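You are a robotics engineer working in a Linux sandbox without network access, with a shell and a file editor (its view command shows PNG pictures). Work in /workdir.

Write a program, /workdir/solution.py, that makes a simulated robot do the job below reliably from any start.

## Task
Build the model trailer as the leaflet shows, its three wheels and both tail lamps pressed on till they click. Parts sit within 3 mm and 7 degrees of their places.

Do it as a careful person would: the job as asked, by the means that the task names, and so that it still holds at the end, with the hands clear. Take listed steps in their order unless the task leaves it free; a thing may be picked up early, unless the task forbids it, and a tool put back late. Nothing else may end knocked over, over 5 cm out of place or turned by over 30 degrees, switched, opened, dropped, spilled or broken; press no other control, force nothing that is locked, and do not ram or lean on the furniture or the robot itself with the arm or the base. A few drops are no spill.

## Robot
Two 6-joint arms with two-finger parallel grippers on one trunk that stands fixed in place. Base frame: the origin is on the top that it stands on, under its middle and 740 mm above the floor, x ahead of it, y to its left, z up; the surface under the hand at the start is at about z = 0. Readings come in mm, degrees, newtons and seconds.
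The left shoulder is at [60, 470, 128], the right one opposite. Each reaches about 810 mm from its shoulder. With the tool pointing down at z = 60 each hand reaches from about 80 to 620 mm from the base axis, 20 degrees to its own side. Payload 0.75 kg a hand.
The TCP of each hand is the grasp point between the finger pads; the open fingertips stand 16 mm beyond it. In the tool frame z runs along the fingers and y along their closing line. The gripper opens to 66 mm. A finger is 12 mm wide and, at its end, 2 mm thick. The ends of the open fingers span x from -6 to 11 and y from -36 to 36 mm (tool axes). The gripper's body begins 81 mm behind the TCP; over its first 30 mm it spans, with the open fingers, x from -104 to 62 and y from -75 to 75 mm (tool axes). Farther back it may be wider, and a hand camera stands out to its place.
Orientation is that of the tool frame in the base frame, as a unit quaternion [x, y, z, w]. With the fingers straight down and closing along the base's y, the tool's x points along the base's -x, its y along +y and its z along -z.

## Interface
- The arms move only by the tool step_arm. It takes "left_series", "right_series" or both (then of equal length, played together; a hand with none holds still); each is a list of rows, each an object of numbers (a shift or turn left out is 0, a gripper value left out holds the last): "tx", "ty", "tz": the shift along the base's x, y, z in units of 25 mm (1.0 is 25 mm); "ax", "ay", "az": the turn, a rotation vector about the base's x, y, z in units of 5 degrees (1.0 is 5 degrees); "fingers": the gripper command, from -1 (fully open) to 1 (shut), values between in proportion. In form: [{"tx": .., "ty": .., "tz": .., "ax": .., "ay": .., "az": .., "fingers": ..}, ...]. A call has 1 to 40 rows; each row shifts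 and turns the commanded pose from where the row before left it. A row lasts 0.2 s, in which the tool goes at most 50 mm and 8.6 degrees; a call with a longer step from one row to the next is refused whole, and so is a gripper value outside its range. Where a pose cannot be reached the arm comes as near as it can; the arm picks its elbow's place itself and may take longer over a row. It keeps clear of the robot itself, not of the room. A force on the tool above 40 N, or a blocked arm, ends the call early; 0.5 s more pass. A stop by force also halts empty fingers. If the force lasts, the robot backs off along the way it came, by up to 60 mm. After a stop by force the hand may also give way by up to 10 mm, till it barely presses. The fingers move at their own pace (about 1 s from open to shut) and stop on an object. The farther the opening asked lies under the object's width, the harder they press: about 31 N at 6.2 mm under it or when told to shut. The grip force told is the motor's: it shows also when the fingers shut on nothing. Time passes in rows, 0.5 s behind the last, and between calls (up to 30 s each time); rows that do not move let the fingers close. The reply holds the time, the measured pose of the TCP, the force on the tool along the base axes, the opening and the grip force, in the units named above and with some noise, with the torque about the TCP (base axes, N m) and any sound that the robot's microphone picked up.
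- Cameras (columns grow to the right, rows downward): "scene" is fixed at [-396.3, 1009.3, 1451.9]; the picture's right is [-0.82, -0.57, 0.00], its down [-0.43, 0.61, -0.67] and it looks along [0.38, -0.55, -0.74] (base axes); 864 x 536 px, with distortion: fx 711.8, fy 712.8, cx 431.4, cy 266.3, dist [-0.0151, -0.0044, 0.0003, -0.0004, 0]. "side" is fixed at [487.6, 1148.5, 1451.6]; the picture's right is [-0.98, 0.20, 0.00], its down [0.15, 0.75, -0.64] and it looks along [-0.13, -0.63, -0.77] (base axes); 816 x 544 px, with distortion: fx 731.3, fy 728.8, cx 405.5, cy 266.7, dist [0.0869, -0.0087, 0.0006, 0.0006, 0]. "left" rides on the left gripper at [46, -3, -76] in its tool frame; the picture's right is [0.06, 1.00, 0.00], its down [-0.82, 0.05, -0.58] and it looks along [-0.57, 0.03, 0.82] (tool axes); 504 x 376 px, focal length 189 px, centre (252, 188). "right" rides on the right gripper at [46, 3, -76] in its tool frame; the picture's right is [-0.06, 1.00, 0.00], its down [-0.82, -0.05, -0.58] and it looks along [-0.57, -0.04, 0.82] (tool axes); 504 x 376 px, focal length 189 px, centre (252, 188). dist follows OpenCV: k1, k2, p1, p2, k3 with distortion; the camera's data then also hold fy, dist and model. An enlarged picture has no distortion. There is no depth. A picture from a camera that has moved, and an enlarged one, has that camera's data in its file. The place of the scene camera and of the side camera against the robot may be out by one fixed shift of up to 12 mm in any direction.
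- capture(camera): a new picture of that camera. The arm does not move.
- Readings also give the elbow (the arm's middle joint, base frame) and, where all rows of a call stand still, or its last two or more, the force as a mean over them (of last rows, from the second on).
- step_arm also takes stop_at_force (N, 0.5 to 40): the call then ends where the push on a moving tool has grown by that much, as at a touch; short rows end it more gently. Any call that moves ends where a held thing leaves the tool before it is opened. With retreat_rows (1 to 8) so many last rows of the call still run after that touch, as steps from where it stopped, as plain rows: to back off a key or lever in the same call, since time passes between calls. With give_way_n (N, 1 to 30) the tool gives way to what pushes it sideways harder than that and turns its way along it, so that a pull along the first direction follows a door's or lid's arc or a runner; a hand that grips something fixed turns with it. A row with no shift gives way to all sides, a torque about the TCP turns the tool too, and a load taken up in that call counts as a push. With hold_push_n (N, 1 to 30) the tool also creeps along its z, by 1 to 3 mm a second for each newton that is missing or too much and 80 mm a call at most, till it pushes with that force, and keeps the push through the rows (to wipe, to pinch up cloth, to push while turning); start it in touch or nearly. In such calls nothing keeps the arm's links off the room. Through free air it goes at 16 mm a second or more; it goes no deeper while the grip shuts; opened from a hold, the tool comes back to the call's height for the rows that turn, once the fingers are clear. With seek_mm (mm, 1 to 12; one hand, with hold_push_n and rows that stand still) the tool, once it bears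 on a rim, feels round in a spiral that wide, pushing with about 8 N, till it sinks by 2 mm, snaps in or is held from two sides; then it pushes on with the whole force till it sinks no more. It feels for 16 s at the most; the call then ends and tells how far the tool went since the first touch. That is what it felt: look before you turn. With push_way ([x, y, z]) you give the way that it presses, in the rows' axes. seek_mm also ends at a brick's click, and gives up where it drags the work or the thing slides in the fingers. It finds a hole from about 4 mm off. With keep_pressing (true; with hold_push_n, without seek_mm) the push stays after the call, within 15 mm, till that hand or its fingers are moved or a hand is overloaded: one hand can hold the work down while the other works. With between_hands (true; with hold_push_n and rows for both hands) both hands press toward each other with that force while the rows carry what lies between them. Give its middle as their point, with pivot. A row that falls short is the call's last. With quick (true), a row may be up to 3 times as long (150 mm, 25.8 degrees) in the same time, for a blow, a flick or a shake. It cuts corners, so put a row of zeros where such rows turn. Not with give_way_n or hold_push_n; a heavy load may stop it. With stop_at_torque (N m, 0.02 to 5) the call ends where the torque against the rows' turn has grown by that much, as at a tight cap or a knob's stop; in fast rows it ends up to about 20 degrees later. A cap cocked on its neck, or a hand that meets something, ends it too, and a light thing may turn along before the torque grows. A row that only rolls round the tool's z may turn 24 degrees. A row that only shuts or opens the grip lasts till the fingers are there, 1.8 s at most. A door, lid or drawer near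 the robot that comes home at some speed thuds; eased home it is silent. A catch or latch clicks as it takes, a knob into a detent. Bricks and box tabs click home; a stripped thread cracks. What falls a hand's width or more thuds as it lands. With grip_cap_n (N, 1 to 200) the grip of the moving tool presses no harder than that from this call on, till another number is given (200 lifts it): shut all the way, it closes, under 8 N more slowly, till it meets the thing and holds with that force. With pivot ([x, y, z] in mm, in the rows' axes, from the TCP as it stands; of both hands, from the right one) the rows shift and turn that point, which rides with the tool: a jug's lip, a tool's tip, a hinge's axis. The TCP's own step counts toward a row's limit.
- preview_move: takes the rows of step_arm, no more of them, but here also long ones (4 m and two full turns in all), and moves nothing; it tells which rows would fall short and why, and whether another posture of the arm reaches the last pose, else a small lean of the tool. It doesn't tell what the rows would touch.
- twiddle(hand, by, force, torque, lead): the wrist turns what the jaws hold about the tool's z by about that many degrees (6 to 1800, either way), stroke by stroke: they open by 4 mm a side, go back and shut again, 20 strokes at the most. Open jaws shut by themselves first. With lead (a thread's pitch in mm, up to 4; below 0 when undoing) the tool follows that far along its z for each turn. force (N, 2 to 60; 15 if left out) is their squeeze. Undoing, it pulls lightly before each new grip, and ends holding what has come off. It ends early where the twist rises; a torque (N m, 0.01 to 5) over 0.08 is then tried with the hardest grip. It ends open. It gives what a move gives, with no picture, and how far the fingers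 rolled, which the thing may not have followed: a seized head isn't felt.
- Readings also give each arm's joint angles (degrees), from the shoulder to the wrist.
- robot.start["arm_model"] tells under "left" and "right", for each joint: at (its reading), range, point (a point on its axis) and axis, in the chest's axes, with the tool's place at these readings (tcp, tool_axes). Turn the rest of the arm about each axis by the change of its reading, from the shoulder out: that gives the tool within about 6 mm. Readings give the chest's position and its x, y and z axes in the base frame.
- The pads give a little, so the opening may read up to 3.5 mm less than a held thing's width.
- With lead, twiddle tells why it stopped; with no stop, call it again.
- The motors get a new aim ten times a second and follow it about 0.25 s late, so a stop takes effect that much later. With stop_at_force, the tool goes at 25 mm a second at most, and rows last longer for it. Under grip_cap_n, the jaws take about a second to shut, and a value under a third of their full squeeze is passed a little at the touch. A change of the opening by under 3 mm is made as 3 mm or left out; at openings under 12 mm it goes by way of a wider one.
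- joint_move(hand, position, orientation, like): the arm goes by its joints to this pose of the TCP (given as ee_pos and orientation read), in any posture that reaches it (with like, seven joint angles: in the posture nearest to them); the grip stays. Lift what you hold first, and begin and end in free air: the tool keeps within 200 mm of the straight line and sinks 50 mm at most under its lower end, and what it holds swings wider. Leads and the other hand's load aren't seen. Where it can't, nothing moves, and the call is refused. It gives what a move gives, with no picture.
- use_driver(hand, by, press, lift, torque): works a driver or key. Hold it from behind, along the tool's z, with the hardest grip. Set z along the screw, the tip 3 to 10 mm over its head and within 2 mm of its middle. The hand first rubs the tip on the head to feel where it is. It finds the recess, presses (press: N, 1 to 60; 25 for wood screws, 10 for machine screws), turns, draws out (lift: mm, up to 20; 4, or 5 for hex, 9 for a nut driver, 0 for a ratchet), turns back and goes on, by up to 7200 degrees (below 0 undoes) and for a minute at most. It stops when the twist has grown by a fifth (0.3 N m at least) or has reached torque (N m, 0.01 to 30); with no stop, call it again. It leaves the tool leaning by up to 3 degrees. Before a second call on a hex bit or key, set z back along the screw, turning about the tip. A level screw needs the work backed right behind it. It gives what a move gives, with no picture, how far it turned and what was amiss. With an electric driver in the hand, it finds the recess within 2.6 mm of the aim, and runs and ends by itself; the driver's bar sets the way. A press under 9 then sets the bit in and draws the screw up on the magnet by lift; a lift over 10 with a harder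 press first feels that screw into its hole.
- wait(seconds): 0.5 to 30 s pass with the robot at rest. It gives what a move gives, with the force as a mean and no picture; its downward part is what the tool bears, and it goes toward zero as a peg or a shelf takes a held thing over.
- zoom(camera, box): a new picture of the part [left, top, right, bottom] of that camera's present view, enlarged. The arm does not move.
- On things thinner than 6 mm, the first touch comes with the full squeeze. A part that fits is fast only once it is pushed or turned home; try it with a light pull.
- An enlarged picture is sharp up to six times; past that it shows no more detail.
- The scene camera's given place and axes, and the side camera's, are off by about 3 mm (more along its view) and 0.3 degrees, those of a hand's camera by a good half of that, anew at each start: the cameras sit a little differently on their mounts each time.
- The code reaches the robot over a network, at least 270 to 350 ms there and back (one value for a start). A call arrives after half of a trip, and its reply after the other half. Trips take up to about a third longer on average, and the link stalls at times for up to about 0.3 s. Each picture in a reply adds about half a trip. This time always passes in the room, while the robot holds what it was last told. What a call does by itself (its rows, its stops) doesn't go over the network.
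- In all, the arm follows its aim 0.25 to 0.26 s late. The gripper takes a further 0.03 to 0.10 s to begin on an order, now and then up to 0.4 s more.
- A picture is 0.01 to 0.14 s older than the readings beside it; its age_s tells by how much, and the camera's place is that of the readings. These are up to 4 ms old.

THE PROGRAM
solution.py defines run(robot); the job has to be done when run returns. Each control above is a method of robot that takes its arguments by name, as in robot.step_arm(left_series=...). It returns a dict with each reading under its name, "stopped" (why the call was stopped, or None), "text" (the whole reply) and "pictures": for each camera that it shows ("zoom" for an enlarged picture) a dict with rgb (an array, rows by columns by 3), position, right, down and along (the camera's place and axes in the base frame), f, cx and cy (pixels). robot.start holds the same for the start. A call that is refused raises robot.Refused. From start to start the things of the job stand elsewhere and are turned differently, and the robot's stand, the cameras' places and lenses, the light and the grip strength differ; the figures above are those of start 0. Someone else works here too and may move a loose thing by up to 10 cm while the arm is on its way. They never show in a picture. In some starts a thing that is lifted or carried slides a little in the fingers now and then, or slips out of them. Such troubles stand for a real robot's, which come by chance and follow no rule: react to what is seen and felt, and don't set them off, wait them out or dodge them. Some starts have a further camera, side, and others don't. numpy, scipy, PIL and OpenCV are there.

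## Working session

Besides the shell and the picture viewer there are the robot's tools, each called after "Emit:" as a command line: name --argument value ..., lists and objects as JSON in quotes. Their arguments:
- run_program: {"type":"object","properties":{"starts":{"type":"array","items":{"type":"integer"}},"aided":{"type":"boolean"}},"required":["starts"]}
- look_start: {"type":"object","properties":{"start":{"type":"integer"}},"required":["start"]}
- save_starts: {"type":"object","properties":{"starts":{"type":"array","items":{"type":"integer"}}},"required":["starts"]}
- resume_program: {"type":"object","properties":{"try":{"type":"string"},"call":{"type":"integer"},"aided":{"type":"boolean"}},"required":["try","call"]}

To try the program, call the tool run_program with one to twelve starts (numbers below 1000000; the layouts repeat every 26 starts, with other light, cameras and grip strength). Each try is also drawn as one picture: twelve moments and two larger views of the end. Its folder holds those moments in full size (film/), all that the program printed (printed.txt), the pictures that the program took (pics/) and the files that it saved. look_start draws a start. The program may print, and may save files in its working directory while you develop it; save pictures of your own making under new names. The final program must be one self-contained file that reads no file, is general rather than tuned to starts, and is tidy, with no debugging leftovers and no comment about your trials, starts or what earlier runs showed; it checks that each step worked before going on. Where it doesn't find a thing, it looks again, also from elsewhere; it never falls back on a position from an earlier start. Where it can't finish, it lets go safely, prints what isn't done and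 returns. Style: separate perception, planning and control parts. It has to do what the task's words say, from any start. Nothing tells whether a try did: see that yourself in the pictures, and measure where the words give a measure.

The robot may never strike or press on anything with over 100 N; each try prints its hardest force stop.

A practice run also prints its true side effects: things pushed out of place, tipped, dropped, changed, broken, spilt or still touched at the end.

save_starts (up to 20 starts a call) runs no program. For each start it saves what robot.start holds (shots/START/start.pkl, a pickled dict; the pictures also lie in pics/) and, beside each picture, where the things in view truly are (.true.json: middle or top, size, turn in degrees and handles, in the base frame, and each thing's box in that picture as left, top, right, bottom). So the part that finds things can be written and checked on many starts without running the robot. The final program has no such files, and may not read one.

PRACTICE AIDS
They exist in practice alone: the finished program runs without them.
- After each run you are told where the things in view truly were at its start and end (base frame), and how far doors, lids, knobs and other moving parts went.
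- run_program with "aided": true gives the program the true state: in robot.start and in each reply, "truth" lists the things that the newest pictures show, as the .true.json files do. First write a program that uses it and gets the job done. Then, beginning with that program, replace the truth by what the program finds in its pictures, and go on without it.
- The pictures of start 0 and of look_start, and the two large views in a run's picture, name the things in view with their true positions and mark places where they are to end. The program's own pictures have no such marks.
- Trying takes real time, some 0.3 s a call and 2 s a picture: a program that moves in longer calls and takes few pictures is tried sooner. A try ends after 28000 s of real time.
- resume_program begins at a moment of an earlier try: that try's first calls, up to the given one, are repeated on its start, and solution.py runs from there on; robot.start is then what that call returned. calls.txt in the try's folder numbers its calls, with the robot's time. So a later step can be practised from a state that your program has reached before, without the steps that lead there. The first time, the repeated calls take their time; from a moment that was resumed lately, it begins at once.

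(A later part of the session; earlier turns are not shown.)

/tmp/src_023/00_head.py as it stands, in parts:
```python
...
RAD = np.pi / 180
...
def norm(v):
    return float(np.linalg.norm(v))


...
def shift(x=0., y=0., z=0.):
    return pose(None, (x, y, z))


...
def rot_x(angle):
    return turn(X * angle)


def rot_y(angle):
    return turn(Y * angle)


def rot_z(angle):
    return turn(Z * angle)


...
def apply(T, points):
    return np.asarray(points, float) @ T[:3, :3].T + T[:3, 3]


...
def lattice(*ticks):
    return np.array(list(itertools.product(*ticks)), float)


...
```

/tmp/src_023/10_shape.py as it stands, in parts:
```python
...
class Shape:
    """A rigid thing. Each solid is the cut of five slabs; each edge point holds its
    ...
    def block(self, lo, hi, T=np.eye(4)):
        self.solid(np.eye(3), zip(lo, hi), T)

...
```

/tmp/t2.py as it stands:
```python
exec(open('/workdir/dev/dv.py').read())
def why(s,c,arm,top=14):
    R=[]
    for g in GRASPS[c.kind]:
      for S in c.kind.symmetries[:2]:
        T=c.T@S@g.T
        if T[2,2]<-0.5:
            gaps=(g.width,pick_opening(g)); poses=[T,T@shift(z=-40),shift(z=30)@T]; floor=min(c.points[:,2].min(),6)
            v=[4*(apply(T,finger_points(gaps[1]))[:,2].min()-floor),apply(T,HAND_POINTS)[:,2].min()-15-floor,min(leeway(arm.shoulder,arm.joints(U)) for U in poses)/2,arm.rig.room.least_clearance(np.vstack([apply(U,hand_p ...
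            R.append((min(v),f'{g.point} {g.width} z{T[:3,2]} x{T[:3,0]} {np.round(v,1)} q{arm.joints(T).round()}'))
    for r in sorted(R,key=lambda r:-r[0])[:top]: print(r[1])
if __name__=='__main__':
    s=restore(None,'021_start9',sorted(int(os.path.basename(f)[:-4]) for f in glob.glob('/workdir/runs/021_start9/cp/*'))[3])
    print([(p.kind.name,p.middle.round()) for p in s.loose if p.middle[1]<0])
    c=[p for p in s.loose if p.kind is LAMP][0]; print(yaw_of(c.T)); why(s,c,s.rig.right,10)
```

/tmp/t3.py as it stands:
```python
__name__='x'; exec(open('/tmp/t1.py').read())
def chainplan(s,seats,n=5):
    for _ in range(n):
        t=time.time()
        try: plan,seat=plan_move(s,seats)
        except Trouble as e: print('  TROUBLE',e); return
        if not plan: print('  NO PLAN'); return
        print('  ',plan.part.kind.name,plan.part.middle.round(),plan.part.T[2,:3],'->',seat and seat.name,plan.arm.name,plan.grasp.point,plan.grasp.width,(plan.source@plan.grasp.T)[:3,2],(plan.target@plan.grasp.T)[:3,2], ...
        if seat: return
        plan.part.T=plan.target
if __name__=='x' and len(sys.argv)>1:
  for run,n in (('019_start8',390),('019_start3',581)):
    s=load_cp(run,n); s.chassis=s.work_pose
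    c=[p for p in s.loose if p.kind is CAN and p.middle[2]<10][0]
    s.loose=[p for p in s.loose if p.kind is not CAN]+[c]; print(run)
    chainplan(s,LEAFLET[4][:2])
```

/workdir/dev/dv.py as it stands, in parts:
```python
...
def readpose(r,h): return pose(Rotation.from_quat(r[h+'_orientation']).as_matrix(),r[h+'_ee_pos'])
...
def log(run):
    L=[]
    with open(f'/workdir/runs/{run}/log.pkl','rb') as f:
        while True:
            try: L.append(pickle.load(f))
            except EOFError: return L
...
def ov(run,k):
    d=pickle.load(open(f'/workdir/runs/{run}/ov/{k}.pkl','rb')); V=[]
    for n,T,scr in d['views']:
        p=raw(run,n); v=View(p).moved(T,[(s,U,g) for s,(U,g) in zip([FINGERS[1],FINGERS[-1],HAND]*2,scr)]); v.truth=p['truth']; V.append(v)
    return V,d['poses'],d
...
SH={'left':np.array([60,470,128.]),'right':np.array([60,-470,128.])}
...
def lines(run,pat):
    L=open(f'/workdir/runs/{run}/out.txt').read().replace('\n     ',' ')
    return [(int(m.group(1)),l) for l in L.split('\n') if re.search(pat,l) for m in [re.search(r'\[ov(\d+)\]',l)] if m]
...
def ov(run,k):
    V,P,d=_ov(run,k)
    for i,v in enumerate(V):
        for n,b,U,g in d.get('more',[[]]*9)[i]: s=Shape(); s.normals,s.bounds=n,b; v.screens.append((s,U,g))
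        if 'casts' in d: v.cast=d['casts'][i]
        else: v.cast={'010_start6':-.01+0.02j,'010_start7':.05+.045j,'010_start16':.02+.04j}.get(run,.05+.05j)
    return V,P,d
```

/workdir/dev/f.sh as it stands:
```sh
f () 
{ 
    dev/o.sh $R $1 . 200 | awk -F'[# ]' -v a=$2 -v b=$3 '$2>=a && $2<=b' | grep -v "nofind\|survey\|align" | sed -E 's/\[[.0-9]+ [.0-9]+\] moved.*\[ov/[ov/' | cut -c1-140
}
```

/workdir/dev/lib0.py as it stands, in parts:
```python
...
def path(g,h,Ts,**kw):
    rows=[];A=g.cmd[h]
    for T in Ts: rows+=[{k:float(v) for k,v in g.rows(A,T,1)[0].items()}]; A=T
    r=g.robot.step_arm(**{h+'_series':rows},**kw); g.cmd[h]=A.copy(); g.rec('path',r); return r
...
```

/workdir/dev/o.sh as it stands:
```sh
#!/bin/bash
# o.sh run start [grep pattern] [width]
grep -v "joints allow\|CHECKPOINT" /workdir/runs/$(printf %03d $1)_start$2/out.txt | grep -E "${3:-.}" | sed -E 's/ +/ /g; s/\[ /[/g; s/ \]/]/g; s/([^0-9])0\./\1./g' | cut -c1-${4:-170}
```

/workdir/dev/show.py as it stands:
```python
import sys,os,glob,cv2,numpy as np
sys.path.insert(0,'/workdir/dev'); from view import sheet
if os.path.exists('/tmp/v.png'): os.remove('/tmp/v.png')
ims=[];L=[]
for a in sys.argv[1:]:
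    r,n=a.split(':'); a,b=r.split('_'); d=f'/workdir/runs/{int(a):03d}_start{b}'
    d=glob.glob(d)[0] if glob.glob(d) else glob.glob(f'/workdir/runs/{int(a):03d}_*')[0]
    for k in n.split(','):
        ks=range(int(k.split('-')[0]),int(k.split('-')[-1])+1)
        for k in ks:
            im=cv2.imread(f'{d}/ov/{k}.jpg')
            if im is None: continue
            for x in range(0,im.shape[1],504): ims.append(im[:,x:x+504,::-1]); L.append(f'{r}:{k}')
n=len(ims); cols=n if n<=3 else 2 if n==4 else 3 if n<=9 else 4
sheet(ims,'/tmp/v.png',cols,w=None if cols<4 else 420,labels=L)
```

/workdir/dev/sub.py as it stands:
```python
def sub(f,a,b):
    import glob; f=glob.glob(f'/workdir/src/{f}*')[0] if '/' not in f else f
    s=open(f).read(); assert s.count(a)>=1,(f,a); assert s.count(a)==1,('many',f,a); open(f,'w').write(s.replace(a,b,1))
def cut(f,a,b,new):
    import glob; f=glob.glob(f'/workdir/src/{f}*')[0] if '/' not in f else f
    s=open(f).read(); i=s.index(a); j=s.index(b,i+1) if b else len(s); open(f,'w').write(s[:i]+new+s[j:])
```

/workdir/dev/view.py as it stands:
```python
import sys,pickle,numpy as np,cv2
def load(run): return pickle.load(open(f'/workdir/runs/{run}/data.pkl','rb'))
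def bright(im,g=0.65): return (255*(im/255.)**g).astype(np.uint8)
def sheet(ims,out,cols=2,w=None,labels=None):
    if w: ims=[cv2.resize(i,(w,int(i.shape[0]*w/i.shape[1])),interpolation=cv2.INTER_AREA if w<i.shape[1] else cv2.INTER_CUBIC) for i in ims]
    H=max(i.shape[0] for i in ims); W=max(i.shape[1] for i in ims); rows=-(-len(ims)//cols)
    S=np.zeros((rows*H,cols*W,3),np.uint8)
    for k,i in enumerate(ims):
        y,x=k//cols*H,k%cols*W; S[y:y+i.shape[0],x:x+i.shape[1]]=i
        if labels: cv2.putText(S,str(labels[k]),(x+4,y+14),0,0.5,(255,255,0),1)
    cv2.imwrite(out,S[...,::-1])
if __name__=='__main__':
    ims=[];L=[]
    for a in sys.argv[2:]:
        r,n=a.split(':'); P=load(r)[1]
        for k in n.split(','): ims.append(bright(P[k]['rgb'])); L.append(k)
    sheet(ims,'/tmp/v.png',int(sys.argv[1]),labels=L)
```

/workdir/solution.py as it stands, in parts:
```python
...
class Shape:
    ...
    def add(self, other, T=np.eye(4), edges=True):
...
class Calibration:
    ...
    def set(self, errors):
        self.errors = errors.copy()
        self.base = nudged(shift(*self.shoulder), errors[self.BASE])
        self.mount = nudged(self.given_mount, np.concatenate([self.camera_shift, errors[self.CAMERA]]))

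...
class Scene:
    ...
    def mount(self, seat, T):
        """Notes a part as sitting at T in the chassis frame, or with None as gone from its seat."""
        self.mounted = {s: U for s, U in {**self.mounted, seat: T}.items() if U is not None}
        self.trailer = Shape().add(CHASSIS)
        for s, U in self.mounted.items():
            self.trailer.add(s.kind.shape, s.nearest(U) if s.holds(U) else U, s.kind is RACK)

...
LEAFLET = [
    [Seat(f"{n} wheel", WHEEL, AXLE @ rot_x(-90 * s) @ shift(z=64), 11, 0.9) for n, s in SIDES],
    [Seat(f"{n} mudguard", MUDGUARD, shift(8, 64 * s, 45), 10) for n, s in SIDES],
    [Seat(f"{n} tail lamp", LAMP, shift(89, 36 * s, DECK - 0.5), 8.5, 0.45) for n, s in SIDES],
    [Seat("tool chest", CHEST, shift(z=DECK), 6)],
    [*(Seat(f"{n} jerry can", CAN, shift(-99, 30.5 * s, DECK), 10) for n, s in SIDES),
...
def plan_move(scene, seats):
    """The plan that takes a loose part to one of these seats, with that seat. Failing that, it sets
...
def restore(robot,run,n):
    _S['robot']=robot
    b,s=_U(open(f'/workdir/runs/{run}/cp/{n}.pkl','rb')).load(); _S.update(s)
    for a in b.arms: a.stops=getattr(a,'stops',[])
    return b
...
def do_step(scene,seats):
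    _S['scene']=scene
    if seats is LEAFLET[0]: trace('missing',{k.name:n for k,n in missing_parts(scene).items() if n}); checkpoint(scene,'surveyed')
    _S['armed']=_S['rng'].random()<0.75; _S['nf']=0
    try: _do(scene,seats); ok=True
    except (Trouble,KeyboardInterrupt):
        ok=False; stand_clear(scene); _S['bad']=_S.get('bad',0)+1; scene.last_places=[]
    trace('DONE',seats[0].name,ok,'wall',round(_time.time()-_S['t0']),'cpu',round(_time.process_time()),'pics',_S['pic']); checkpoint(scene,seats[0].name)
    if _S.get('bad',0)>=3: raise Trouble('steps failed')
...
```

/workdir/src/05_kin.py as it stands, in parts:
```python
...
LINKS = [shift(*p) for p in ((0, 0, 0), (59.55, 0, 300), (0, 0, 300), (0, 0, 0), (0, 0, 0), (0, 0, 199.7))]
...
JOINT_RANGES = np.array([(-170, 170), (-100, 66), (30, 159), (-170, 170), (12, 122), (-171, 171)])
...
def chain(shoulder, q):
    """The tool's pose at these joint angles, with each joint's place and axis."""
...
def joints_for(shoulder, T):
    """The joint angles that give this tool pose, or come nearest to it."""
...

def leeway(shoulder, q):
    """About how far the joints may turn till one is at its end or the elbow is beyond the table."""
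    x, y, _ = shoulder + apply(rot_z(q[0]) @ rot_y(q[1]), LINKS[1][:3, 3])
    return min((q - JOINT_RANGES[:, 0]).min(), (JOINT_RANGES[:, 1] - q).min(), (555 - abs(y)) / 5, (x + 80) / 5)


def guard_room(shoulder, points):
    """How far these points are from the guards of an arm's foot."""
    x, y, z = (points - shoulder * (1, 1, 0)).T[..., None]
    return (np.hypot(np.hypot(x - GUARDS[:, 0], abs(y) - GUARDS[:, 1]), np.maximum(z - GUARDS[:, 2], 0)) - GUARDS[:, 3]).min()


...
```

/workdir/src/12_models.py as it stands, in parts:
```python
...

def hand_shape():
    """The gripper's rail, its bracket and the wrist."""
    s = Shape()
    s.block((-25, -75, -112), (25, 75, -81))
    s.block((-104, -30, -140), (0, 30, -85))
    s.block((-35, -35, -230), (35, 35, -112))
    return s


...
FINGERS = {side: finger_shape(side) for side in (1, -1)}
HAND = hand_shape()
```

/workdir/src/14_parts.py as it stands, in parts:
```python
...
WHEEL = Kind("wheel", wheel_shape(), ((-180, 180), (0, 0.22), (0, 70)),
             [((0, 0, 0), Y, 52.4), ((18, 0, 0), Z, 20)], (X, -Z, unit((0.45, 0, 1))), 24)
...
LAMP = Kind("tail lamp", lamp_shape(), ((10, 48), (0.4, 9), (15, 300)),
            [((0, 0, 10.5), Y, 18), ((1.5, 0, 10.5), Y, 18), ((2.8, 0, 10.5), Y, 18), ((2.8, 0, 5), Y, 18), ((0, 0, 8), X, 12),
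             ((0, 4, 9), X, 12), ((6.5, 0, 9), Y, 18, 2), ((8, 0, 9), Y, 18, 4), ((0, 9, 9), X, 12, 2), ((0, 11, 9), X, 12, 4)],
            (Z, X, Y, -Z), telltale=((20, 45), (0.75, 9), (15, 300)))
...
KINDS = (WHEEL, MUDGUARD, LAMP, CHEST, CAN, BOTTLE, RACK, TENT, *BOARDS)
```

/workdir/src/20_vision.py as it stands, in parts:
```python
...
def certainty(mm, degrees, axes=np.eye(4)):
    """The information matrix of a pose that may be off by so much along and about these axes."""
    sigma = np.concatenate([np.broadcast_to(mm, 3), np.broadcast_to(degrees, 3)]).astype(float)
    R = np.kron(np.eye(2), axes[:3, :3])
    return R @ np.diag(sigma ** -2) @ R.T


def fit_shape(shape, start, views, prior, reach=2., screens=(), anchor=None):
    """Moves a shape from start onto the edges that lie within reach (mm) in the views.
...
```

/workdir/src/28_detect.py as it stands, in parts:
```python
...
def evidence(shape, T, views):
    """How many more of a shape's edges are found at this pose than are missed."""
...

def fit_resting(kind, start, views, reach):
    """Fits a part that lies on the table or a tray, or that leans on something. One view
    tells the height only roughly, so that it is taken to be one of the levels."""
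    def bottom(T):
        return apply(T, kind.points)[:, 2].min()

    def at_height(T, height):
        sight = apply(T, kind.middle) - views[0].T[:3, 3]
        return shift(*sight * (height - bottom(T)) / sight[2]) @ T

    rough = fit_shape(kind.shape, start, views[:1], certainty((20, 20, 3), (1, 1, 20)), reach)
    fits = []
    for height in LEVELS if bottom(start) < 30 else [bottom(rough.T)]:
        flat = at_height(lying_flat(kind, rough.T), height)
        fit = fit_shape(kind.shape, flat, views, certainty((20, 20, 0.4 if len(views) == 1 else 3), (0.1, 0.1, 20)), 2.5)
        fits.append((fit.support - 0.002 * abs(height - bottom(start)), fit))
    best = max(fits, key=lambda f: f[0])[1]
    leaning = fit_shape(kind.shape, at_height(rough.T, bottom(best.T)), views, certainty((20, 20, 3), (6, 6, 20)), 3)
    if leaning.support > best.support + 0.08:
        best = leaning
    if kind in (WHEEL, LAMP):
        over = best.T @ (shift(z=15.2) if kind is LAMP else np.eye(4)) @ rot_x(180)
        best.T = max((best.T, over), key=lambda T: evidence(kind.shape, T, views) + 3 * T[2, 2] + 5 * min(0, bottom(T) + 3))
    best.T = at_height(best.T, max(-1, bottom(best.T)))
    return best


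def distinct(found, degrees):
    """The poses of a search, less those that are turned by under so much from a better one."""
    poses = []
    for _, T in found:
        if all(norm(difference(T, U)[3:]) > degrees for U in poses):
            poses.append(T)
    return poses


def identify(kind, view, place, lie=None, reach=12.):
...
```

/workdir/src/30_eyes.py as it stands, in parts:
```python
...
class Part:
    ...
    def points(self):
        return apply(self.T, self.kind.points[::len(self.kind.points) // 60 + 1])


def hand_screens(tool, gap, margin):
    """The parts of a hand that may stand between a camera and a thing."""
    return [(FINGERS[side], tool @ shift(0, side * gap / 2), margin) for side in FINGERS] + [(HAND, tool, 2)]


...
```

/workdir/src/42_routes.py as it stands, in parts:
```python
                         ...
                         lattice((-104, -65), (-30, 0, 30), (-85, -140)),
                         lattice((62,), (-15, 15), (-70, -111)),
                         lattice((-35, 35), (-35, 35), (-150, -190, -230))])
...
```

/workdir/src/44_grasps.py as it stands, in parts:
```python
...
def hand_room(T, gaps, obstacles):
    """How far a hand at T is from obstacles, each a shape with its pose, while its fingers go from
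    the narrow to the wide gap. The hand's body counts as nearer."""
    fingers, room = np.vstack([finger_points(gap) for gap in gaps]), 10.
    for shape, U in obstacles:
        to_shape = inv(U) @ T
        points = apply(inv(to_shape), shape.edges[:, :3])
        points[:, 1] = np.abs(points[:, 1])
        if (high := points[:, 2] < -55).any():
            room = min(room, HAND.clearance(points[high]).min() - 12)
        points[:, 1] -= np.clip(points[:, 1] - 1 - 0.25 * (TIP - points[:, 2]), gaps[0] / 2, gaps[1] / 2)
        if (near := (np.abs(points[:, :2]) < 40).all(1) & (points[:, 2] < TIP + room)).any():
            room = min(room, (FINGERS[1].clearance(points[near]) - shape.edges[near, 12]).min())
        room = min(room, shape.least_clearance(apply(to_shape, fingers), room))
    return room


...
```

```bash
cd /workdir; cat > /tmp/t31.py <<'E'
exec(open('/workdir/dev/dv.py').read())
R=[]
for d in sorted(glob.glob('/workdir/runs/02[3456]_*')):
    run=os.path.basename(d)
    if not os.path.exists(d+'/out.txt'): continue
    for k,l in lines(run,'refit wheel'):
        try: V,P,dd=ov(run,k)
        except FileNotFoundError: continue
        pr=certainty((3,3,2),(2,2,3))
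        a=fit_shape(WHEEL.shape,P[0],V,pr,2.5); b=fit_shape(WHEEL.shape,P[0]@rot_x(180),V,pr,2.5)
        e0=evidence(WHEEL.shape,P[0],V)-evidence(WHEEL.shape,P[0]@rot_x(180),V)
        e1=evidence(WHEEL.shape,a.T,V)-evidence(WHEEL.shape,b.T,V)
        R.append((a.support-b.support,e0,e1))
        if a.support-b.support<0.03 or e1<8: print(run,k,'%.2f %.2f'%(a.support,b.support),'e0 %.0f e1 %.0f'%(e0,e1),'up %.2f'%P[0][2,2])
print(len(R),np.percentile(R,[5,25,50,75],axis=0))
E
python /tmp/t31.py; df -h /workdir | tail -1
```

```text
023_start27 158 1.15 0.86 e0 24 e1 6 up 0.88
023_start27 159 1.16 0.87 e0 19 e1 6 up 0.88
023_start34 60 0.93 0.90 e0 7 e1 8 up -0.00
023_start34 164 1.14 0.85 e0 23 e1 3 up 0.88
023_start34 165 1.16 0.83 e0 18 e1 3 up 0.88
023_start39 70 0.98 0.95 e0 9 e1 9 up 0.00
023_start39 167 1.10 0.86 e0 24 e1 6 up 0.00
023_start39 168 1.11 0.86 e0 18 e1 6 up -0.00
023_start41 73 1.03 0.98 e0 4 e1 4 up -0.00
023_start41 178 1.05 0.81 e0 23 e1 6 up 0.00
023_start41 179 1.09 0.84 e0 13 e1 4 up 0.00
023_start42 55 0.18 0.17 e0 8 e1 4 up 0.91
023_start42 57 1.04 1.00 e0 4 e1 6 up -0.00
023_start42 168 1.00 0.82 e0 36 e1 4 up -1.00
023_start42 169 1.04 0.79 e0 40 e1 2 up -1.00
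023_start43 60 1.03 0.98 e0 11 e1 8 up -0.00
023_start43 96 0.91 0.86 e0 8 e1 7 up 0.00
023_start43 97 0.95 0.88 e0 6 e1 6 up 0.00
023_start43 171 1.09 0.82 e0 27 e1 5 up 0.00
023_start43 172 1.10 0.82 e0 25 e1 4 up 0.00
023_start44 59 0.95 0.91 e0 7 e1 7 up -0.01
023_start44 158 1.15 0.85 e0 21 e1 6 up 0.88
023_start44 159 1.15 0.83 e0 21 e1 5 up 0.88
023_start45 55 1.02 0.99 e0 6 e1 6 up -0.01
023_start45 64 0.06 0.02 e0 5 e1 6 up 0.00
023_start61 64 1.05 0.99 e0 10 e1 7 up -0.00
023_start61 182 1.08 0.81 e0 23 e1 6 up 0.00
023_start61 183 1.11 0.83 e0 20 e1 5 up 0.00
023_start63 61 0.99 0.96 e0 8 e1 8 up 0.00
023_start63 166 1.07 0.80 e0 26 e1 7 up 0.00
023_start63 167 1.12 0.86 e0 23 e1 4 up 0.00
023_start64 60 0.99 0.97 e0 9 e1 9 up -0.01
023_start64 61 1.04 0.98 e0 11 e1 8 up -0.00
023_start64 70 1.00 0.97 e0 8 e1 8 up 0.00
023_start64 71 1.03 1.00 e0 7 e1 7 up 0.05
023_start64 162 1.09 0.85 e0 25 e1 5 up 0.00
023_start64 163 1.12 0.85 e0 20 e1 5 up 0.00
023_start66 66 1.00 0.98 e0 5 e1 5 up -0.00
023_start66 67 1.01 0.99 e0 9 e1 11 up -0.00
023_start66 74 1.03 0.99 e0 7 e1 7 up -0.00
023_start66 172 1.14 0.87 e0 25 e1 7 up 0.00
023_start66 173 1.12 0.76 e0 18 e1 4 up 0.00
026_start104 57 1.01 0.97 e0 8 e1 8 up 0.00
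026_start104 58 0.18 0.20 e0 6 e1 2 up -0.00
026_start104 63 0.88 0.97 e0 10 e1 9 up -0.00
026_start104 211 1.07 0.82 e0 38 e1 5 up -1.00
026_start104 212 1.06 0.81 e0 40 e1 4 up -1.00
026_start104 217 1.13 0.88 e0 18 e1 2 up 0.00
026_start106 58 1.00 0.95 e0 10 e1 8 up 0.00
026_start106 64 1.02 0.97 e0 11 e1 8 up -0.00
026_start106 200 1.07 0.83 e0 38 e1 5 up -1.00
026_start106 201 1.10 0.82 e0 43 e1 5 up -1.00
026_start106 205 1.04 0.77 e0 44 e1 5 up -0.98
026_start106 206 0.93 0.88 e0 11 e1 -1 up -0.98
026_start106 208 1.16 0.86 e0 36 e1 8 up -0.00
026_start108 59 1.00 0.95 e0 8 e1 8 up 0.00
026_start108 201 1.03 0.92 e0 8 e1 8 up -0.00
026_start108 202 0.88 0.91 e0 11 e1 11 up -0.00
026_start110 48 0.99 0.96 e0 8 e1 8 up 0.00
026_start110 49 1.00 0.97 e0 8 e1 8 up 0.00
026_start110 176 1.14 0.85 e0 26 e1 4 up 0.89
026_start110 177 1.14 0.82 e0 20 e1 3 up 0.88
026_start111 58 1.01 0.95 e0 9 e1 8 up 0.00
026_start111 220 1.12 0.88 e0 38 e1 5 up -1.00
026_start111 221 1.08 0.90 e0 41 e1 2 up -1.00
026_start111 226 1.07 0.95 e0 21 e1 3 up -0.99
026_start111 227 1.06 0.92 e0 23 e1 3 up -0.99
026_start114 56 1.00 0.97 e0 6 e1 6 up 0.00
026_start114 187 1.17 0.86 e0 24 e1 7 up 0.88
026_start114 188 1.16 0.84 e0 20 e1 6 up 0.88
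026_start119 66 0.91 0.89 e0 5 e1 6 up -0.00
026_start119 72 0.91 0.87 e0 6 e1 6 up -0.00
026_start119 116 1.12 1.05 e0 4 e1 2 up -1.00
026_start119 117 1.10 0.98 e0 8 e1 3 up -1.00
026_start119 124 1.14 1.04 e0 7 e1 3 up -1.00
026_start119 125 1.13 0.91 e0 10 e1 6 up -1.00
026_start119 263 0.64 0.61 e0 5 e1 3 up -1.00
026_start119 264 0.56 0.51 e0 8 e1 3 up -1.00
026_start119 266 1.12 0.86 e0 26 e1 6 up 0.00
026_start119 269 1.15 0.85 e0 25 e1 6 up 0.88
026_start119 270 1.15 0.83 e0 25 e1 6 up 0.88
026_start120 51 1.03 1.00 e0 8 e1 8 up 0.00
026_start120 59 1.01 0.99 e0 6 e1 6 up -0.00
026_start120 179 1.07 0.86 e0 36 e1 5 up -1.00
026_start120 180 1.09 0.82 e0 42 e1 5 up -1.00
026_start122 58 0.94 1.10 e0 8 e1 -3 up 0.97
026_start122 60 0.98 0.95 e0 6 e1 7 up -0.00
026_start122 66 1.17 0.92 e0 18 e1 6 up 1.00
026_start122 67 1.12 0.86 e0 15 e1 2 up 1.00
026_start122 206 0.94 1.10 e0 6 e1 -3 up 0.97
026_start122 207 0.90 1.09 e0 9 e1 -2 up 0.97
026_start122 214 0.92 1.10 e0 9 e1 -3 up 1.00
026_start122 215 0.92 1.08 e0 0 e1 -3 up 1.00
194 [[ 0.02  5.62  2.39]
 [ 0.04  8.69  5.66]
 [ 0.06 10.44  8.39]
 [ 0.26 23.28 10.03]]
/dev/vda        252G   19G   63G  23% /
```

```bash
cd /workdir; cat dev/sub.py; cat > /tmp/e.py <<'E'
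exec(open('/workdir/dev/sub.py').read())
sub('28','''def fit_resting(kind, start, views, reach):
    """Fits a part that lies''','''def fit_lying(kind, start, views, reach):
    """Fits a part that lies''')
sub('28','''    if kind in (WHEEL, LAMP):
        over = best.T @ (shift(z=15.2) if kind is LAMP else np.eye(4)) @ rot_x(180)
        best.T = max((best.T, over), key=lambda T: evidence(kind.shape, T, views) + 3 * T[2, 2] + 5 * min(0, bottom(T) + 3))
    best.T = at_height(best.T, max(-1, bottom(best.T)))
    return best
''','''    best.T = at_height(best.T, max(-1, bottom(best.T)))
    return best


def fit_resting(kind, start, views, reach):
    """Fits a loose part. A wheel or a lamp, which looks much the same turned over, is tried both ways."""
    fit = fit_lying(kind, start, views, reach)
    if kind not in (WHEEL, LAMP):
        return fit
    height, bias = (15.2, 3) if kind is LAMP else (0, 0)
    over = fit_lying(kind, fit.T @ shift(z=height) @ rot_x(180), views, 2.5)
    return max(fit, over, key=lambda f: evidence(kind.shape, f.T, views) + 30 * f.support + bias * f.T[2, 2])
''')
E
python /tmp/e.py
cat > /tmp/t31.py <<'E'
exec(open('/workdir/dev/dv.py').read())
kind=[k for k in KINDS if k.name==sys.argv[1]][0]; R=[]
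for d in sorted(glob.glob('/workdir/runs/02[236]_*')):
    run=os.path.basename(d)
    if not os.path.exists(d+'/out.txt'): continue
    for k,l in lines(run,'refit '+kind.name):
        try: V,P,dd=ov(run,k)
        except FileNotFoundError: continue
        a=fit_lying(kind,P[0],V,2.5); b=fit_lying(kind,a.T@shift(z=15.2*(kind is LAMP))@rot_x(180),V,2.5)
        e=evidence(kind.shape,a.T,V)-evidence(kind.shape,b.T,V); s=30*(a.support-b.support); u=3*(kind is LAMP)*(a.T[2,2]-b.T[2,2])
        if max(a.support,b.support)<0.6: continue
        R.append((e,s,e+s+u))
        if e+s+u<3: print(run,k,'%.2f %.2f'%(a.support,b.support),'e %.0f tot %.0f'%(e,e+s+u),'up %.2f %.2f'%(P[0][2,2],b.T[2,2]))
print(len(R),np.percentile(R,[5,25,50,75],axis=0))
E
python /tmp/t31.py wheel & python /tmp/t31.py "tail lamp" > /tmp/o2; wait; cat /tmp/o2
```

```text
def sub(f,a,b):
    import glob; f=glob.glob(f'/workdir/src/{f}*')[0] if '/' not in f else f
    s=open(f).read(); assert s.count(a)>=1,(f,a); assert s.count(a)==1,('many',f,a); open(f,'w').write(s.replace(a,b,1))
def cut(f,a,b,new):
    import glob; f=glob.glob(f'/workdir/src/{f}*')[0] if '/' not in f else f
    s=open(f).read(); i=s.index(a); j=s.index(b,i+1) if b else len(s); open(f,'w').write(s[:i]+new+s[j:])
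026_start106 206 0.94 0.88 e -2 tot 0 up -0.98 0.98
026_start122 58 0.93 1.10 e -3 tot -8 up 0.97 -0.98
026_start122 206 0.94 1.10 e -3 tot -8 up 0.97 -0.98
026_start122 207 0.90 1.09 e -2 tot -8 up 0.97 -0.98
026_start122 214 0.92 1.09 e -3 tot -8 up 1.00 -1.00
026_start122 215 0.91 1.08 e -3 tot -8 up 1.00 -1.00
254 [[ 4.02  0.53  6.24]
 [ 6.93  1.17  9.47]
 [ 8.9   1.86 11.83]
 [10.47  8.66 16.49]]
026_start111 142 0.80 0.84 e 1 tot -0 up -0.08 0.06
196 [[ 2.74  4.19 12.4 ]
 [ 9.2   7.65 23.49]
 [13.12  8.7  27.37]
 [16.54  9.79 31.77]]
```

```bash
cd /workdir; R=26; . dev/f.sh; f 122 141 180 | cut -c1-130; python dev/show.py 26_122:72 26_111:197,198,199,200
```

```text
#141 284s DROP wheel row 22/28 [235. 111. 172.] gap .0 [ov62]
#141 284s TROUBLE dropped by the test
#150 308s track left .90 711 [.3 -.08 -.14 -.1 -.07 -.02] [ov63]
#154 315s found wheel 1.12 [219.8 102.66 16.05] [.04 .01 1.] [ov64]
#154 315s === plan wheel left wheel left 21.62 52.40 [.5 . -.87] [-40. 21. 131. -100. 57. 112.]
#156 329s refit wheel 1.17 [.06 -.44 1. 2.45 .31 -.] bottom 1.49 [ov66]
#159 333s refit wheel 1.12 [.29 .2 .32 .18 .32 .] bottom 1.80 [ov67]
#162 340s gripped 50.40 52.40 miss [-.7 -.25 -.73] [-.05 1.5 -.41]
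#163 342s hold 7.02
#168 358s track right .93 674 [1.73 3.7 -.1 -.01 -.12 -1.64] [ov68]
#172 358s gauge 1.01 off [5.74 53.74 13.67 -.92 3.02 .] inhand [.46 .15 .41 -1.74 -.24 -1.02] [ov69]
#172 358s hold 7.61
#177 367s gauge 1.00 off [-1.72 13.33 12.23 .43 .73 -.] inhand [.04 .01 .15 -.21 .66 -.15] [ov70]
#177 367s hold 7.36
```

View /tmp/v.png

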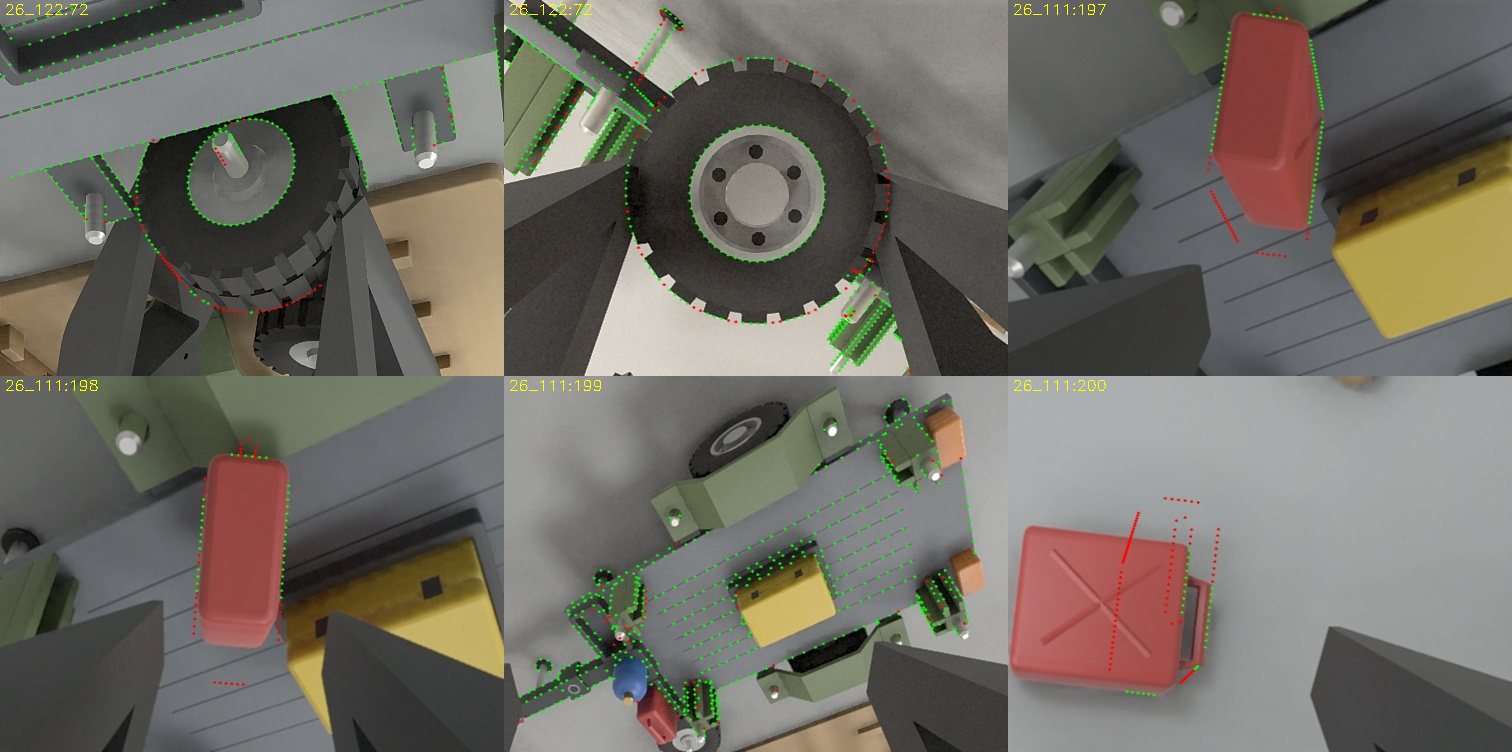

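```bash
cd /workdir; for s in 110 114 119 120; do echo == $s; dev/o.sh 26 $s "TROUBLE [^d]|DONE.*False|Traceback|NOTFOUND|stopped in|REFUSED step" 110 | awk '{k=$0; sub(/^#[0-9]+ [0-9]+s /,"",k); if(k!=p) print; p=k}'; done
```

```text
== 110
#90 170s TEXT stopped in row 1 (left hand): the held thing left the tool; the commanded pose is now the measur
#91 172s TROUBLE the robot stopped: stopped in row 1 (left hand): the held thing left the tool; the commanded 
#402 707s TROUBLE the chassis was not seen
#1257 2213s NOTFOUND
#1263 2226s DONE tent case False wall 3176 cpu 332 pics 656
== 114
#695 1203s TROUBLE the robot stopped: out of reach
#800 1469s DONE left jerry can False wall 1888 cpu 157 pics 348
#963 1877s NOTFOUND
#1030 2061s TROUBLE the grip missed the long board
#1112 2292s DONE left side board False wall 3180 cpu 477 pics 475
== 119
#396 733s TROUBLE the mudguard is not where it was seen
#488 1092s NOTFOUND
#494 1104s DONE left mudguard False wall 1496 cpu 371 pics 233
#624 1338s TROUBLE the tail lamp lies otherwise than it seemed
#831 1714s TROUBLE the jerry can lies otherwise than it seemed
#844 1746s TROUBLE the gas bottle is not where it was seen
#1107 2358s TROUBLE the wheel lies otherwise than it seemed
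#1391 2941s NOTFOUND
#1449 3011s TROUBLE no grasp takes the rear end board to its place
#1517 3273s DONE front end board False wall 4717 cpu 1138 pics 684
== 120
#669 1083s TROUBLE no grasp takes the right jerry can to its place
#727 1226s DONE left jerry can False wall 1618 cpu 140 pics 370
#773 1369s TROUBLE the robot stopped: out of reach
#818 1486s DONE spare wheel False wall 2022 cpu 223 pics 382
#1039 1981s NOTFOUND
#1091 2058s TROUBLE no grasp takes the rear end board to its place
#1143 2225s DONE front end board False wall 3151 cpu 441 pics 529
```

```bash
cd /workdir; R=26; . dev/f.sh; f 114 680 720 | cut -c1-140;  dev/o.sh 26 114 "^#69[45] .*TEXT" 420; echo; f 114 1020 1050; echo; f 120 765 785; dev/o.sh 26 120 "^#77[23] .*TEXT" 420; echo; f 110 80 100; f 110 395 403
```

```text
#681 1155s inspect gas bottle 1.10 off [.24 -.02 .21 -.04 .03 -.] 1.10 [.26 -.08 .21 -.21 -. -.] [.87 .91] [ov166]
#681 1155s === plan jerry can None right 29.16 29 [-.87 . -.5] [100. 55. 58. -71. 63. 98.]
#684 1174s refit jerry can .93 [-1.51 -.61 -.91 -2.06 2.3 .86] bottom 4.74 [ov167]
#687 1178s refit jerry can 1.03 [.43 -.52 .08 -3. 1.24 -.09] bottom 4.82 [ov168]
#690 1184s gripped 27.90 29 miss [1.16 1.13 1.56] [-1.06 -.23 -1.31]
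#694 1202s TEXT None right hand out of reach, approached as far as the arm can: row 8 (row 8: the arm would meet the robot's body; short by 
#695 1203s TROUBLE the robot stopped: out of reach
#702 1217s track left .87 531 [-.5 .25 .06 .02 -.04 .03] [ov169]
#703 1221s hold -1.37
#708 1233s === plan jerry can None right 32.06 29 [-.79 . -.61] [99. 54. 55. -61. 62. 89.]
#710 1244s refit jerry can .89 [-1.63 1.61 1.24 1.28 3.36 -.43] bottom -1.00 [ov170]
#713 1248s refit jerry can .94 [.45 -.81 -.38 .48 -6.21 -.64] bottom .54 [ov171]
#715 1253s gripped 28.20 29 miss [.64 .58 .12] [.85 .58 .32]
#717 1260s TEXT None right hand out of reach, approached as far as the arm can: row 21 (row 21: the arm would meet the robot's body; short b
#718 1262s TROUBLE the robot stopped: out of reach
#694 1202s TEXT None right hand out of reach, approached as far as the arm can: row 8 (row 8: the arm would meet the robot's body; short by 4.0 mm and 1.0 degrees)

#1022 2022s found long board .77 [390.71 348.86 9.34] [-. 1. .] [ov238]
#1022 2022s === plan long board right side board left 35.81 32 [-. -1. .] [-68. 24. 70. -16. 52. -51.]
#1024 2046s refit long board .85 [.07 .18 .52 .14 .09 -.11] bottom 7.70 [ov240]
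#1027 2050s refit long board .90 [-.33 -.09 .11 .09 .01 .18] bottom 7.71 [ov241]
#1030 2061s gripped 35.70 32 miss [-.01 -.02 -1.07] [-.02 .47 -.87]
#1030 2061s TROUBLE the grip missed the long board
#1040 2080s track left .87 448 [-.25 -.62 .22 -.05 -.12 .03] [ov242]
#1041 2084s === plan long board right side board left 35.94 32 [.13 -.99 .] [-71. 22. 75. -6. 46. -60.]
#1043 2104s refit long board .82 [.32 .54 -.25 -.19 . -.19] bottom 7.68 [ov243]
#1046 2108s refit long board .89 [-.18 .3 -.62 .08 -.02 -.02] bottom 6.98 [ov244]
#1049 2120s gripped 35.70 32 miss [-.36 -.57 -2.57] [-.05 -.06 -2.26]
#1049 2120s TROUBLE the grip missed the long board

#770 1357s === plan wheel spare wheel left 32.18 52.40 [.61 . -.79] [-40. 46. 59. -36. 82. -81.]
#772 1368s TEXT None left hand out of reach, approached as far as the arm can: row 21 (row 21: the arm would meet the robot's body; short by
#773 1369s TROUBLE the robot stopped: out of reach
#780 1383s track left .83 521 [-.24 .44 .21 -.03 -.03 -.03] [ov181]
#781 1387s === plan wheel spare wheel left 32.20 52.40 [.61 . -.79] [-40. 46. 59. -36. 82. -81.]
#782 1395s TEXT None left hand out of reach, approached as far as the arm can: row 21 (row 21: the arm would meet the robot's body; short by
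#783 1396s TROUBLE the robot stopped: out of reach
#772 1368s TEXT None left hand out of reach, approached as far as the arm can: row 21 (row 21: the arm would meet the robot's body; short by 14.0 mm and 1.0 degrees)

#83 157s track left .91 682 [.37 -.03 .3 .02 -.05 -.05] [ov46]
#87 165s gripped chassis 50.70 [-.28 .53 -.42 -.14 .16 .11]
#89 169s carried 51.40 [4.7 -13.3 -.7]
#90 170s TEXT stopped in row 1 (left hand): the held thing left the tool; the commanded pose is now the measured one 
#91 172s TROUBLE the robot stopped: stopped in row 1 (left hand): the held thing left the tool; the commanded pose is now the measured one
#399 698s gauge .91 off [-.31 .38 24.51 -3.47 1.15 .04] inhand [.04 -.04 -.09 .3 .03 .2] [ov107]
#402 707s register failed left .49 884 [ov108]
#402 707s TROUBLE the chassis was not seen
```

```bash
cd /workdir; cat > /tmp/t32.py <<'E'
exec(open('/workdir/dev/dv.py').read())
def fd(sh,q):
    P=chain(sh,q)[1]; a,b=P[0,:2],P[3,:2]; t=np.clip(-a@(b-a)/((b-a)@(b-a)),0,1); return norm(a+t*(b-a)),t,P[3]
for d in sorted(glob.glob('/workdir/runs/02[36]_*')):
    run=os.path.basename(d); L=log(run); bad={int(l.split()[0][1:]) for l in open(d+'/out.txt') if 'would meet the robot' in l and 'TEXT' in l}
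    m=(999,)
    for n,tool,kw,r in L:
        for h in('left','right'):
            x=fd(SH[h],joints_for(SH[h],readpose(r,h)))
            if n in bad and x[0]<120 and len([b for b in bad if b<n])<3: print('  BAD',run,n,h,round(x[0]),round(x[1],2),x[2].round())
            if x[0]<m[0]: m=(round(x[0]),n,h,round(x[1],2))
    print(run,m)
E
python /tmp/t32.py
```

```text
023_start27 (84, 372, 'right', np.float64(0.88))
023_start34 (96, 453, 'left', np.float64(0.96))
023_start39 (80, 462, 'right', np.float64(1.0))
023_start41 (51, 471, 'right', np.float64(0.87))
023_start42 (87, 378, 'right', np.float64(0.89))
023_start43 (76, 406, 'right', np.float64(0.9))
023_start44 (96, 458, 'right', np.float64(1.0))
023_start45 (84, 462, 'right', np.float64(1.0))
023_start61 (46, 408, 'right', np.float64(0.89))
023_start63 (91, 460, 'right', np.float64(1.0))
023_start64 (82, 399, 'right', np.float64(0.89))
023_start66 (61, 406, 'right', np.float64(0.89))
026_start104 (66, 524, 'right', np.float64(0.88))
026_start106 (101, 493, 'right', np.float64(0.88))
026_start108 (89, 432, 'right', np.float64(0.89))
026_start109 (121, 39, 'right', np.float64(1.0))
026_start110 (76, 400, 'right', np.float64(0.89))
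026_start111 (59, 535, 'right', np.float64(0.9))
  BAD 026_start114 694 right 21 0.88 [-32.  62. 373.]
  BAD 026_start114 717 right 6 0.85 [-18.  84. 326.]
  BAD 026_start114 740 right 5 0.85 [-17.  84. 327.]
026_start114 (5, 740, 'right', np.float64(0.85))
026_start119 (84, 603, 'right', np.float64(0.89))
  BAD 026_start120 772 left 6 0.83 [ -5. -96. 276.]
  BAD 026_start120 782 left 7 0.84 [ -4. -94. 275.]
  BAD 026_start120 792 left 6 0.83 [ -5. -98. 275.]
026_start120 (6, 777, 'left', np.float64(0.83))
026_start122 (74, 614, 'right', np.float64(1.0))
```

```bash
cd /workdir; cat > /tmp/e.py <<'E'
exec(open('/workdir/dev/sub.py').read())
cut('05','def leeway','def guard_room','''def leeway(shoulder, q):
    """About how far the joints may turn till one is at its end, the elbow is beyond the table or the forearm at the trunk."""
    elbow = apply(rot_y(q[1]), LINKS[1][:3, 3])
    x, y, _ = shoulder + apply(rot_z(q[0]), elbow)
    ahead, aside, _ = apply(rot_z(-q[0]), -shoulder)
    trunk = np.hypot(aside, max(0, ahead - elbow[0] - LINKS[2][2, 3] * np.sin((q[1] + q[2]) * RAD)))
    return min((q - JOINT_RANGES[:, 0]).min(), (JOINT_RANGES[:, 1] - q).min(), (555 - abs(y)) / 5, (x + 80) / 5, (trunk - 45) / 2)


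''')
sub('12','''def hand_shape():
    """The gripper's rail, its bracket and the wrist."""
    s = Shape()
''','''def hand_shape(camera):
    """The gripper's rail, its bracket and the wrist, with or without the camera."""
    s = Shape()
    if camera:
        s.block((25, -22, -125), (64, 22, -66))
''')
sub('12','HAND = hand_shape()','HAND, BARE_HAND = hand_shape(True), hand_shape(False)')
sub('30','[(HAND, tool, 2)]','[(BARE_HAND, tool, 2)]')
sub('44','(high := points[:, 2] < -55)','(high := points[:, 2] < -44)')
sub('42','lattice((62,), (-15, 15), (-70, -111))','lattice((62,), (-20, 20), (-68, -111))')
E
python /tmp/e.py; sed -i 's/FINGERS\[-1\],HAND\]/FINGERS[-1],BARE_HAND]/' dev/dv.py; grep -n "HAND\b" src/*.py | cut -c1-150; cat /tmp/t8.py; cat /tmp/t12.py
```

```text
src/12_models.py:93:HAND, BARE_HAND = hand_shape(True), hand_shape(False)
src/30_eyes.py:26:    return [(FINGERS[side], tool @ shift(0, side * gap / 2), margin) for side in FINGERS] + [(BARE_HAND, tool, 2)]
src/42_routes.py:38:    return min(HAND.clearance(apply(T, hand_points(OPEN))).min() for T in (inv(A) @ B, inv(B) @ A))
src/44_grasps.py:107:            room = min(room, HAND.clearance(points[high]).min() - 12)
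__name__='x'; exec(open('/tmp/t3.py').read()); __name__='y'; exec(open('/tmp/t2.py').read().split('\n',1)[1])
def cps(run): return sorted(int(os.path.basename(f)[:-4]) for f in glob.glob(f'/workdir/runs/{run}/cp/*'))
def lc(run,i):
    s=load_cp(run,cps(run)[i]); return s
if len(sys.argv)==1:
    s=lc('021_start1',9); c=[p for p in s.loose if p.kind is RACK][0]; print(c.middle,c.T[2]); chainplan(s,LEAFLET[8]); why(s,c,s.rig.right,3)
    s=lc('021_start13',3); c=[p for p in s.loose if p.kind is LAMP][0]; print(c.middle,c.T[2]); chainplan(s,LEAFLET[2][1:]); why(s,c,s.rig.right,3)
    s=lc('021_start9',3); chainplan(s,LEAFLET[2][1:])
import sys; src=open('/tmp/t8.py').read().split('if len(sys.argv)')[0]; exec(src)
for i,kind,rs in ((2,LAMP,(1,2,3)),(3,CHEST,(1,2)),(4,CAN,(1,2)),(4,BOTTLE,(1,))):
  for r in rs:
    s=lc('023_start44',i); s.loose=[p for p in s.loose if p.kind is not kind]+[Part(kind,shift(200,-130)@rot_z(20)@kind.rests[r])]
    print(kind.name,r); chainplan(s,[x for x in LEAFLET[i] if x.kind is kind][-1:])
```

```bash
cd /workdir; cat /tmp/t3.py | head -30; cat /tmp/t2.py | head -30; ls -d runs/02[1236]_* | tr '\n' ' '
```

```text
__name__='x'; exec(open('/tmp/t1.py').read())
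def chainplan(s,seats,n=5):
    for _ in range(n):
        t=time.time()
        try: plan,seat=plan_move(s,seats)
        except Trouble as e: print('  TROUBLE',e); return
        if not plan: print('  NO PLAN'); return
        print('  ',plan.part.kind.name,plan.part.middle.round(),plan.part.T[2,:3],'->',seat and seat.name,plan.arm.name,plan.grasp.point,plan.grasp.width,(plan.source@plan.grasp.T)[:3,2],(plan.target@plan.grasp.T)[:3,2],plan.target[:3,3].round(),plan.target[2,:3],'%.1fs'%(time.time()-t))
        if seat: return
        plan.part.T=plan.target
if __name__=='x' and len(sys.argv)>1:
  for run,n in (('019_start8',390),('019_start3',581)):
    s=load_cp(run,n); s.chassis=s.work_pose
    c=[p for p in s.loose if p.kind is CAN and p.middle[2]<10][0]
    s.loose=[p for p in s.loose if p.kind is not CAN]+[c]; print(run)
    chainplan(s,LEAFLET[4][:2])
exec(open('/workdir/dev/dv.py').read())
def why(s,c,arm,top=14):
    R=[]
    for g in GRASPS[c.kind]:
      for S in c.kind.symmetries[:2]:
        T=c.T@S@g.T
        if T[2,2]<-0.5:
            gaps=(g.width,pick_opening(g)); poses=[T,T@shift(z=-40),shift(z=30)@T]; floor=min(c.points[:,2].min(),6)
            v=[4*(apply(T,finger_points(gaps[1]))[:,2].min()-floor),apply(T,HAND_POINTS)[:,2].min()-15-floor,min(leeway(arm.shoulder,arm.joints(U)) for U in poses)/2,arm.rig.room.least_clearance(np.vstack([apply(U,hand_points(OPEN)) for U in poses]),25)/2-3,hand_room(T,gaps,s.obstacles(c.middle,c))]
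            R.append((min(v),f'{g.point} {g.width} z{T[:3,2]} x{T[:3,0]} {np.round(v,1)} q{arm.joints(T).round()}'))
    for r in sorted(R,key=lambda r:-r[0])[:top]: print(r[1])
if __name__=='__main__':
    s=restore(None,'021_start9',sorted(int(os.path.basename(f)[:-4]) for f in glob.glob('/workdir/runs/021_start9/cp/*'))[3])
    print([(p.kind.name,p.middle.round()) for p in s.loose if p.middle[1]<0])
    c=[p for p in s.loose if p.kind is LAMP][0]; print(yaw_of(c.T)); why(s,c,s.rig.right,10)
runs/021_start1 runs/021_start13 runs/021_start2 runs/021_start5 runs/021_start6 runs/021_start8 runs/021_start9 runs/022_start26 runs/022_start29 runs/022_start30 runs/022_start33 runs/022_start35 runs/022_start36 runs/022_start37 runs/022_start38 runs/022_start40 runs/023_start27 runs/023_start34 runs/023_start39 runs/023_start41 runs/023_start42 runs/023_start43 runs/023_start44 runs/023_start45 runs/023_start61 runs/023_start63 runs/023_start64 runs/023_start66 runs/026_start104 runs/026_start106 runs/026_start108 runs/026_start109 runs/026_start110 runs/026_start111 runs/026_start114 runs/026_start119 runs/026_start120 runs/026_start122 
```

```bash
cd /workdir; cat > dev/plansim.py <<'E'
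# plansim.py SRCDIR RUNGLOB : plays all plans of a job from the 'surveyed' checkpoints
import sys
exec(open('/workdir/dev/dv.py').read().replace('/workdir/src/',sys.argv[1]+'/').replace('BARE_HAND','HAND'))
def cps(run): return sorted(int(os.path.basename(f)[:-4]) for f in glob.glob(f'/workdir/runs/{run}/cp/*'))
seen=set()
for d in sorted(glob.glob('/workdir/runs/'+sys.argv[2])):
    run=os.path.basename(d); lay=int(run.split('start')[1])%26
    if lay in seen or not cps(run): continue
    seen.add(lay)
    s=restore(None,run,cps(run)[0]); s.chassis=s.work_pose; out=[]; t=time.time()
    for seats in LEAFLET:
        o=''
        for _ in range(12):
            empty=[x for x in seats if x not in s.mounted and any(p.kind is x.kind for p in s.loose)]
            if not empty: break
            plan,seat=plan_move(s,empty)
            if not plan: o+='NOPLAN'; break
            o+=('H' if plan.sequel else '')+(f'{plan.score:.0f}' if seat else f'({plan.score:.0f})')+plan.arm.name[0]
            if seat: s.loose.remove(plan.part); s.mount(seat,seat.T)
            else: plan.part.T=plan.target
        out.append(o)
    print(lay,' '.join(out),f'{time.time()-t:.0f}s',flush=True)
E
rm -rf /tmp/src_old; mkdir /tmp/src_old; python - <<'E'
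s=open('/workdir/runs/026_start108/solution.py').read().split('\n',1)[1].split('# development hooks')[0]
open('/tmp/src_old/a.py','w').write(s)
E
(python dev/plansim.py /tmp/src_old '02[236]_*' > /tmp/p_old 2>&1 &  python dev/plansim.py /workdir/src '02[236]_*' > /tmp/p_new 2>&1; wait); paste -d'\n' /tmp/p_old /tmp/p_new
```

```text
Still running in the background as job /tmp/bash_jobs.1000/c2a591d896d4 (pid 10534).
```

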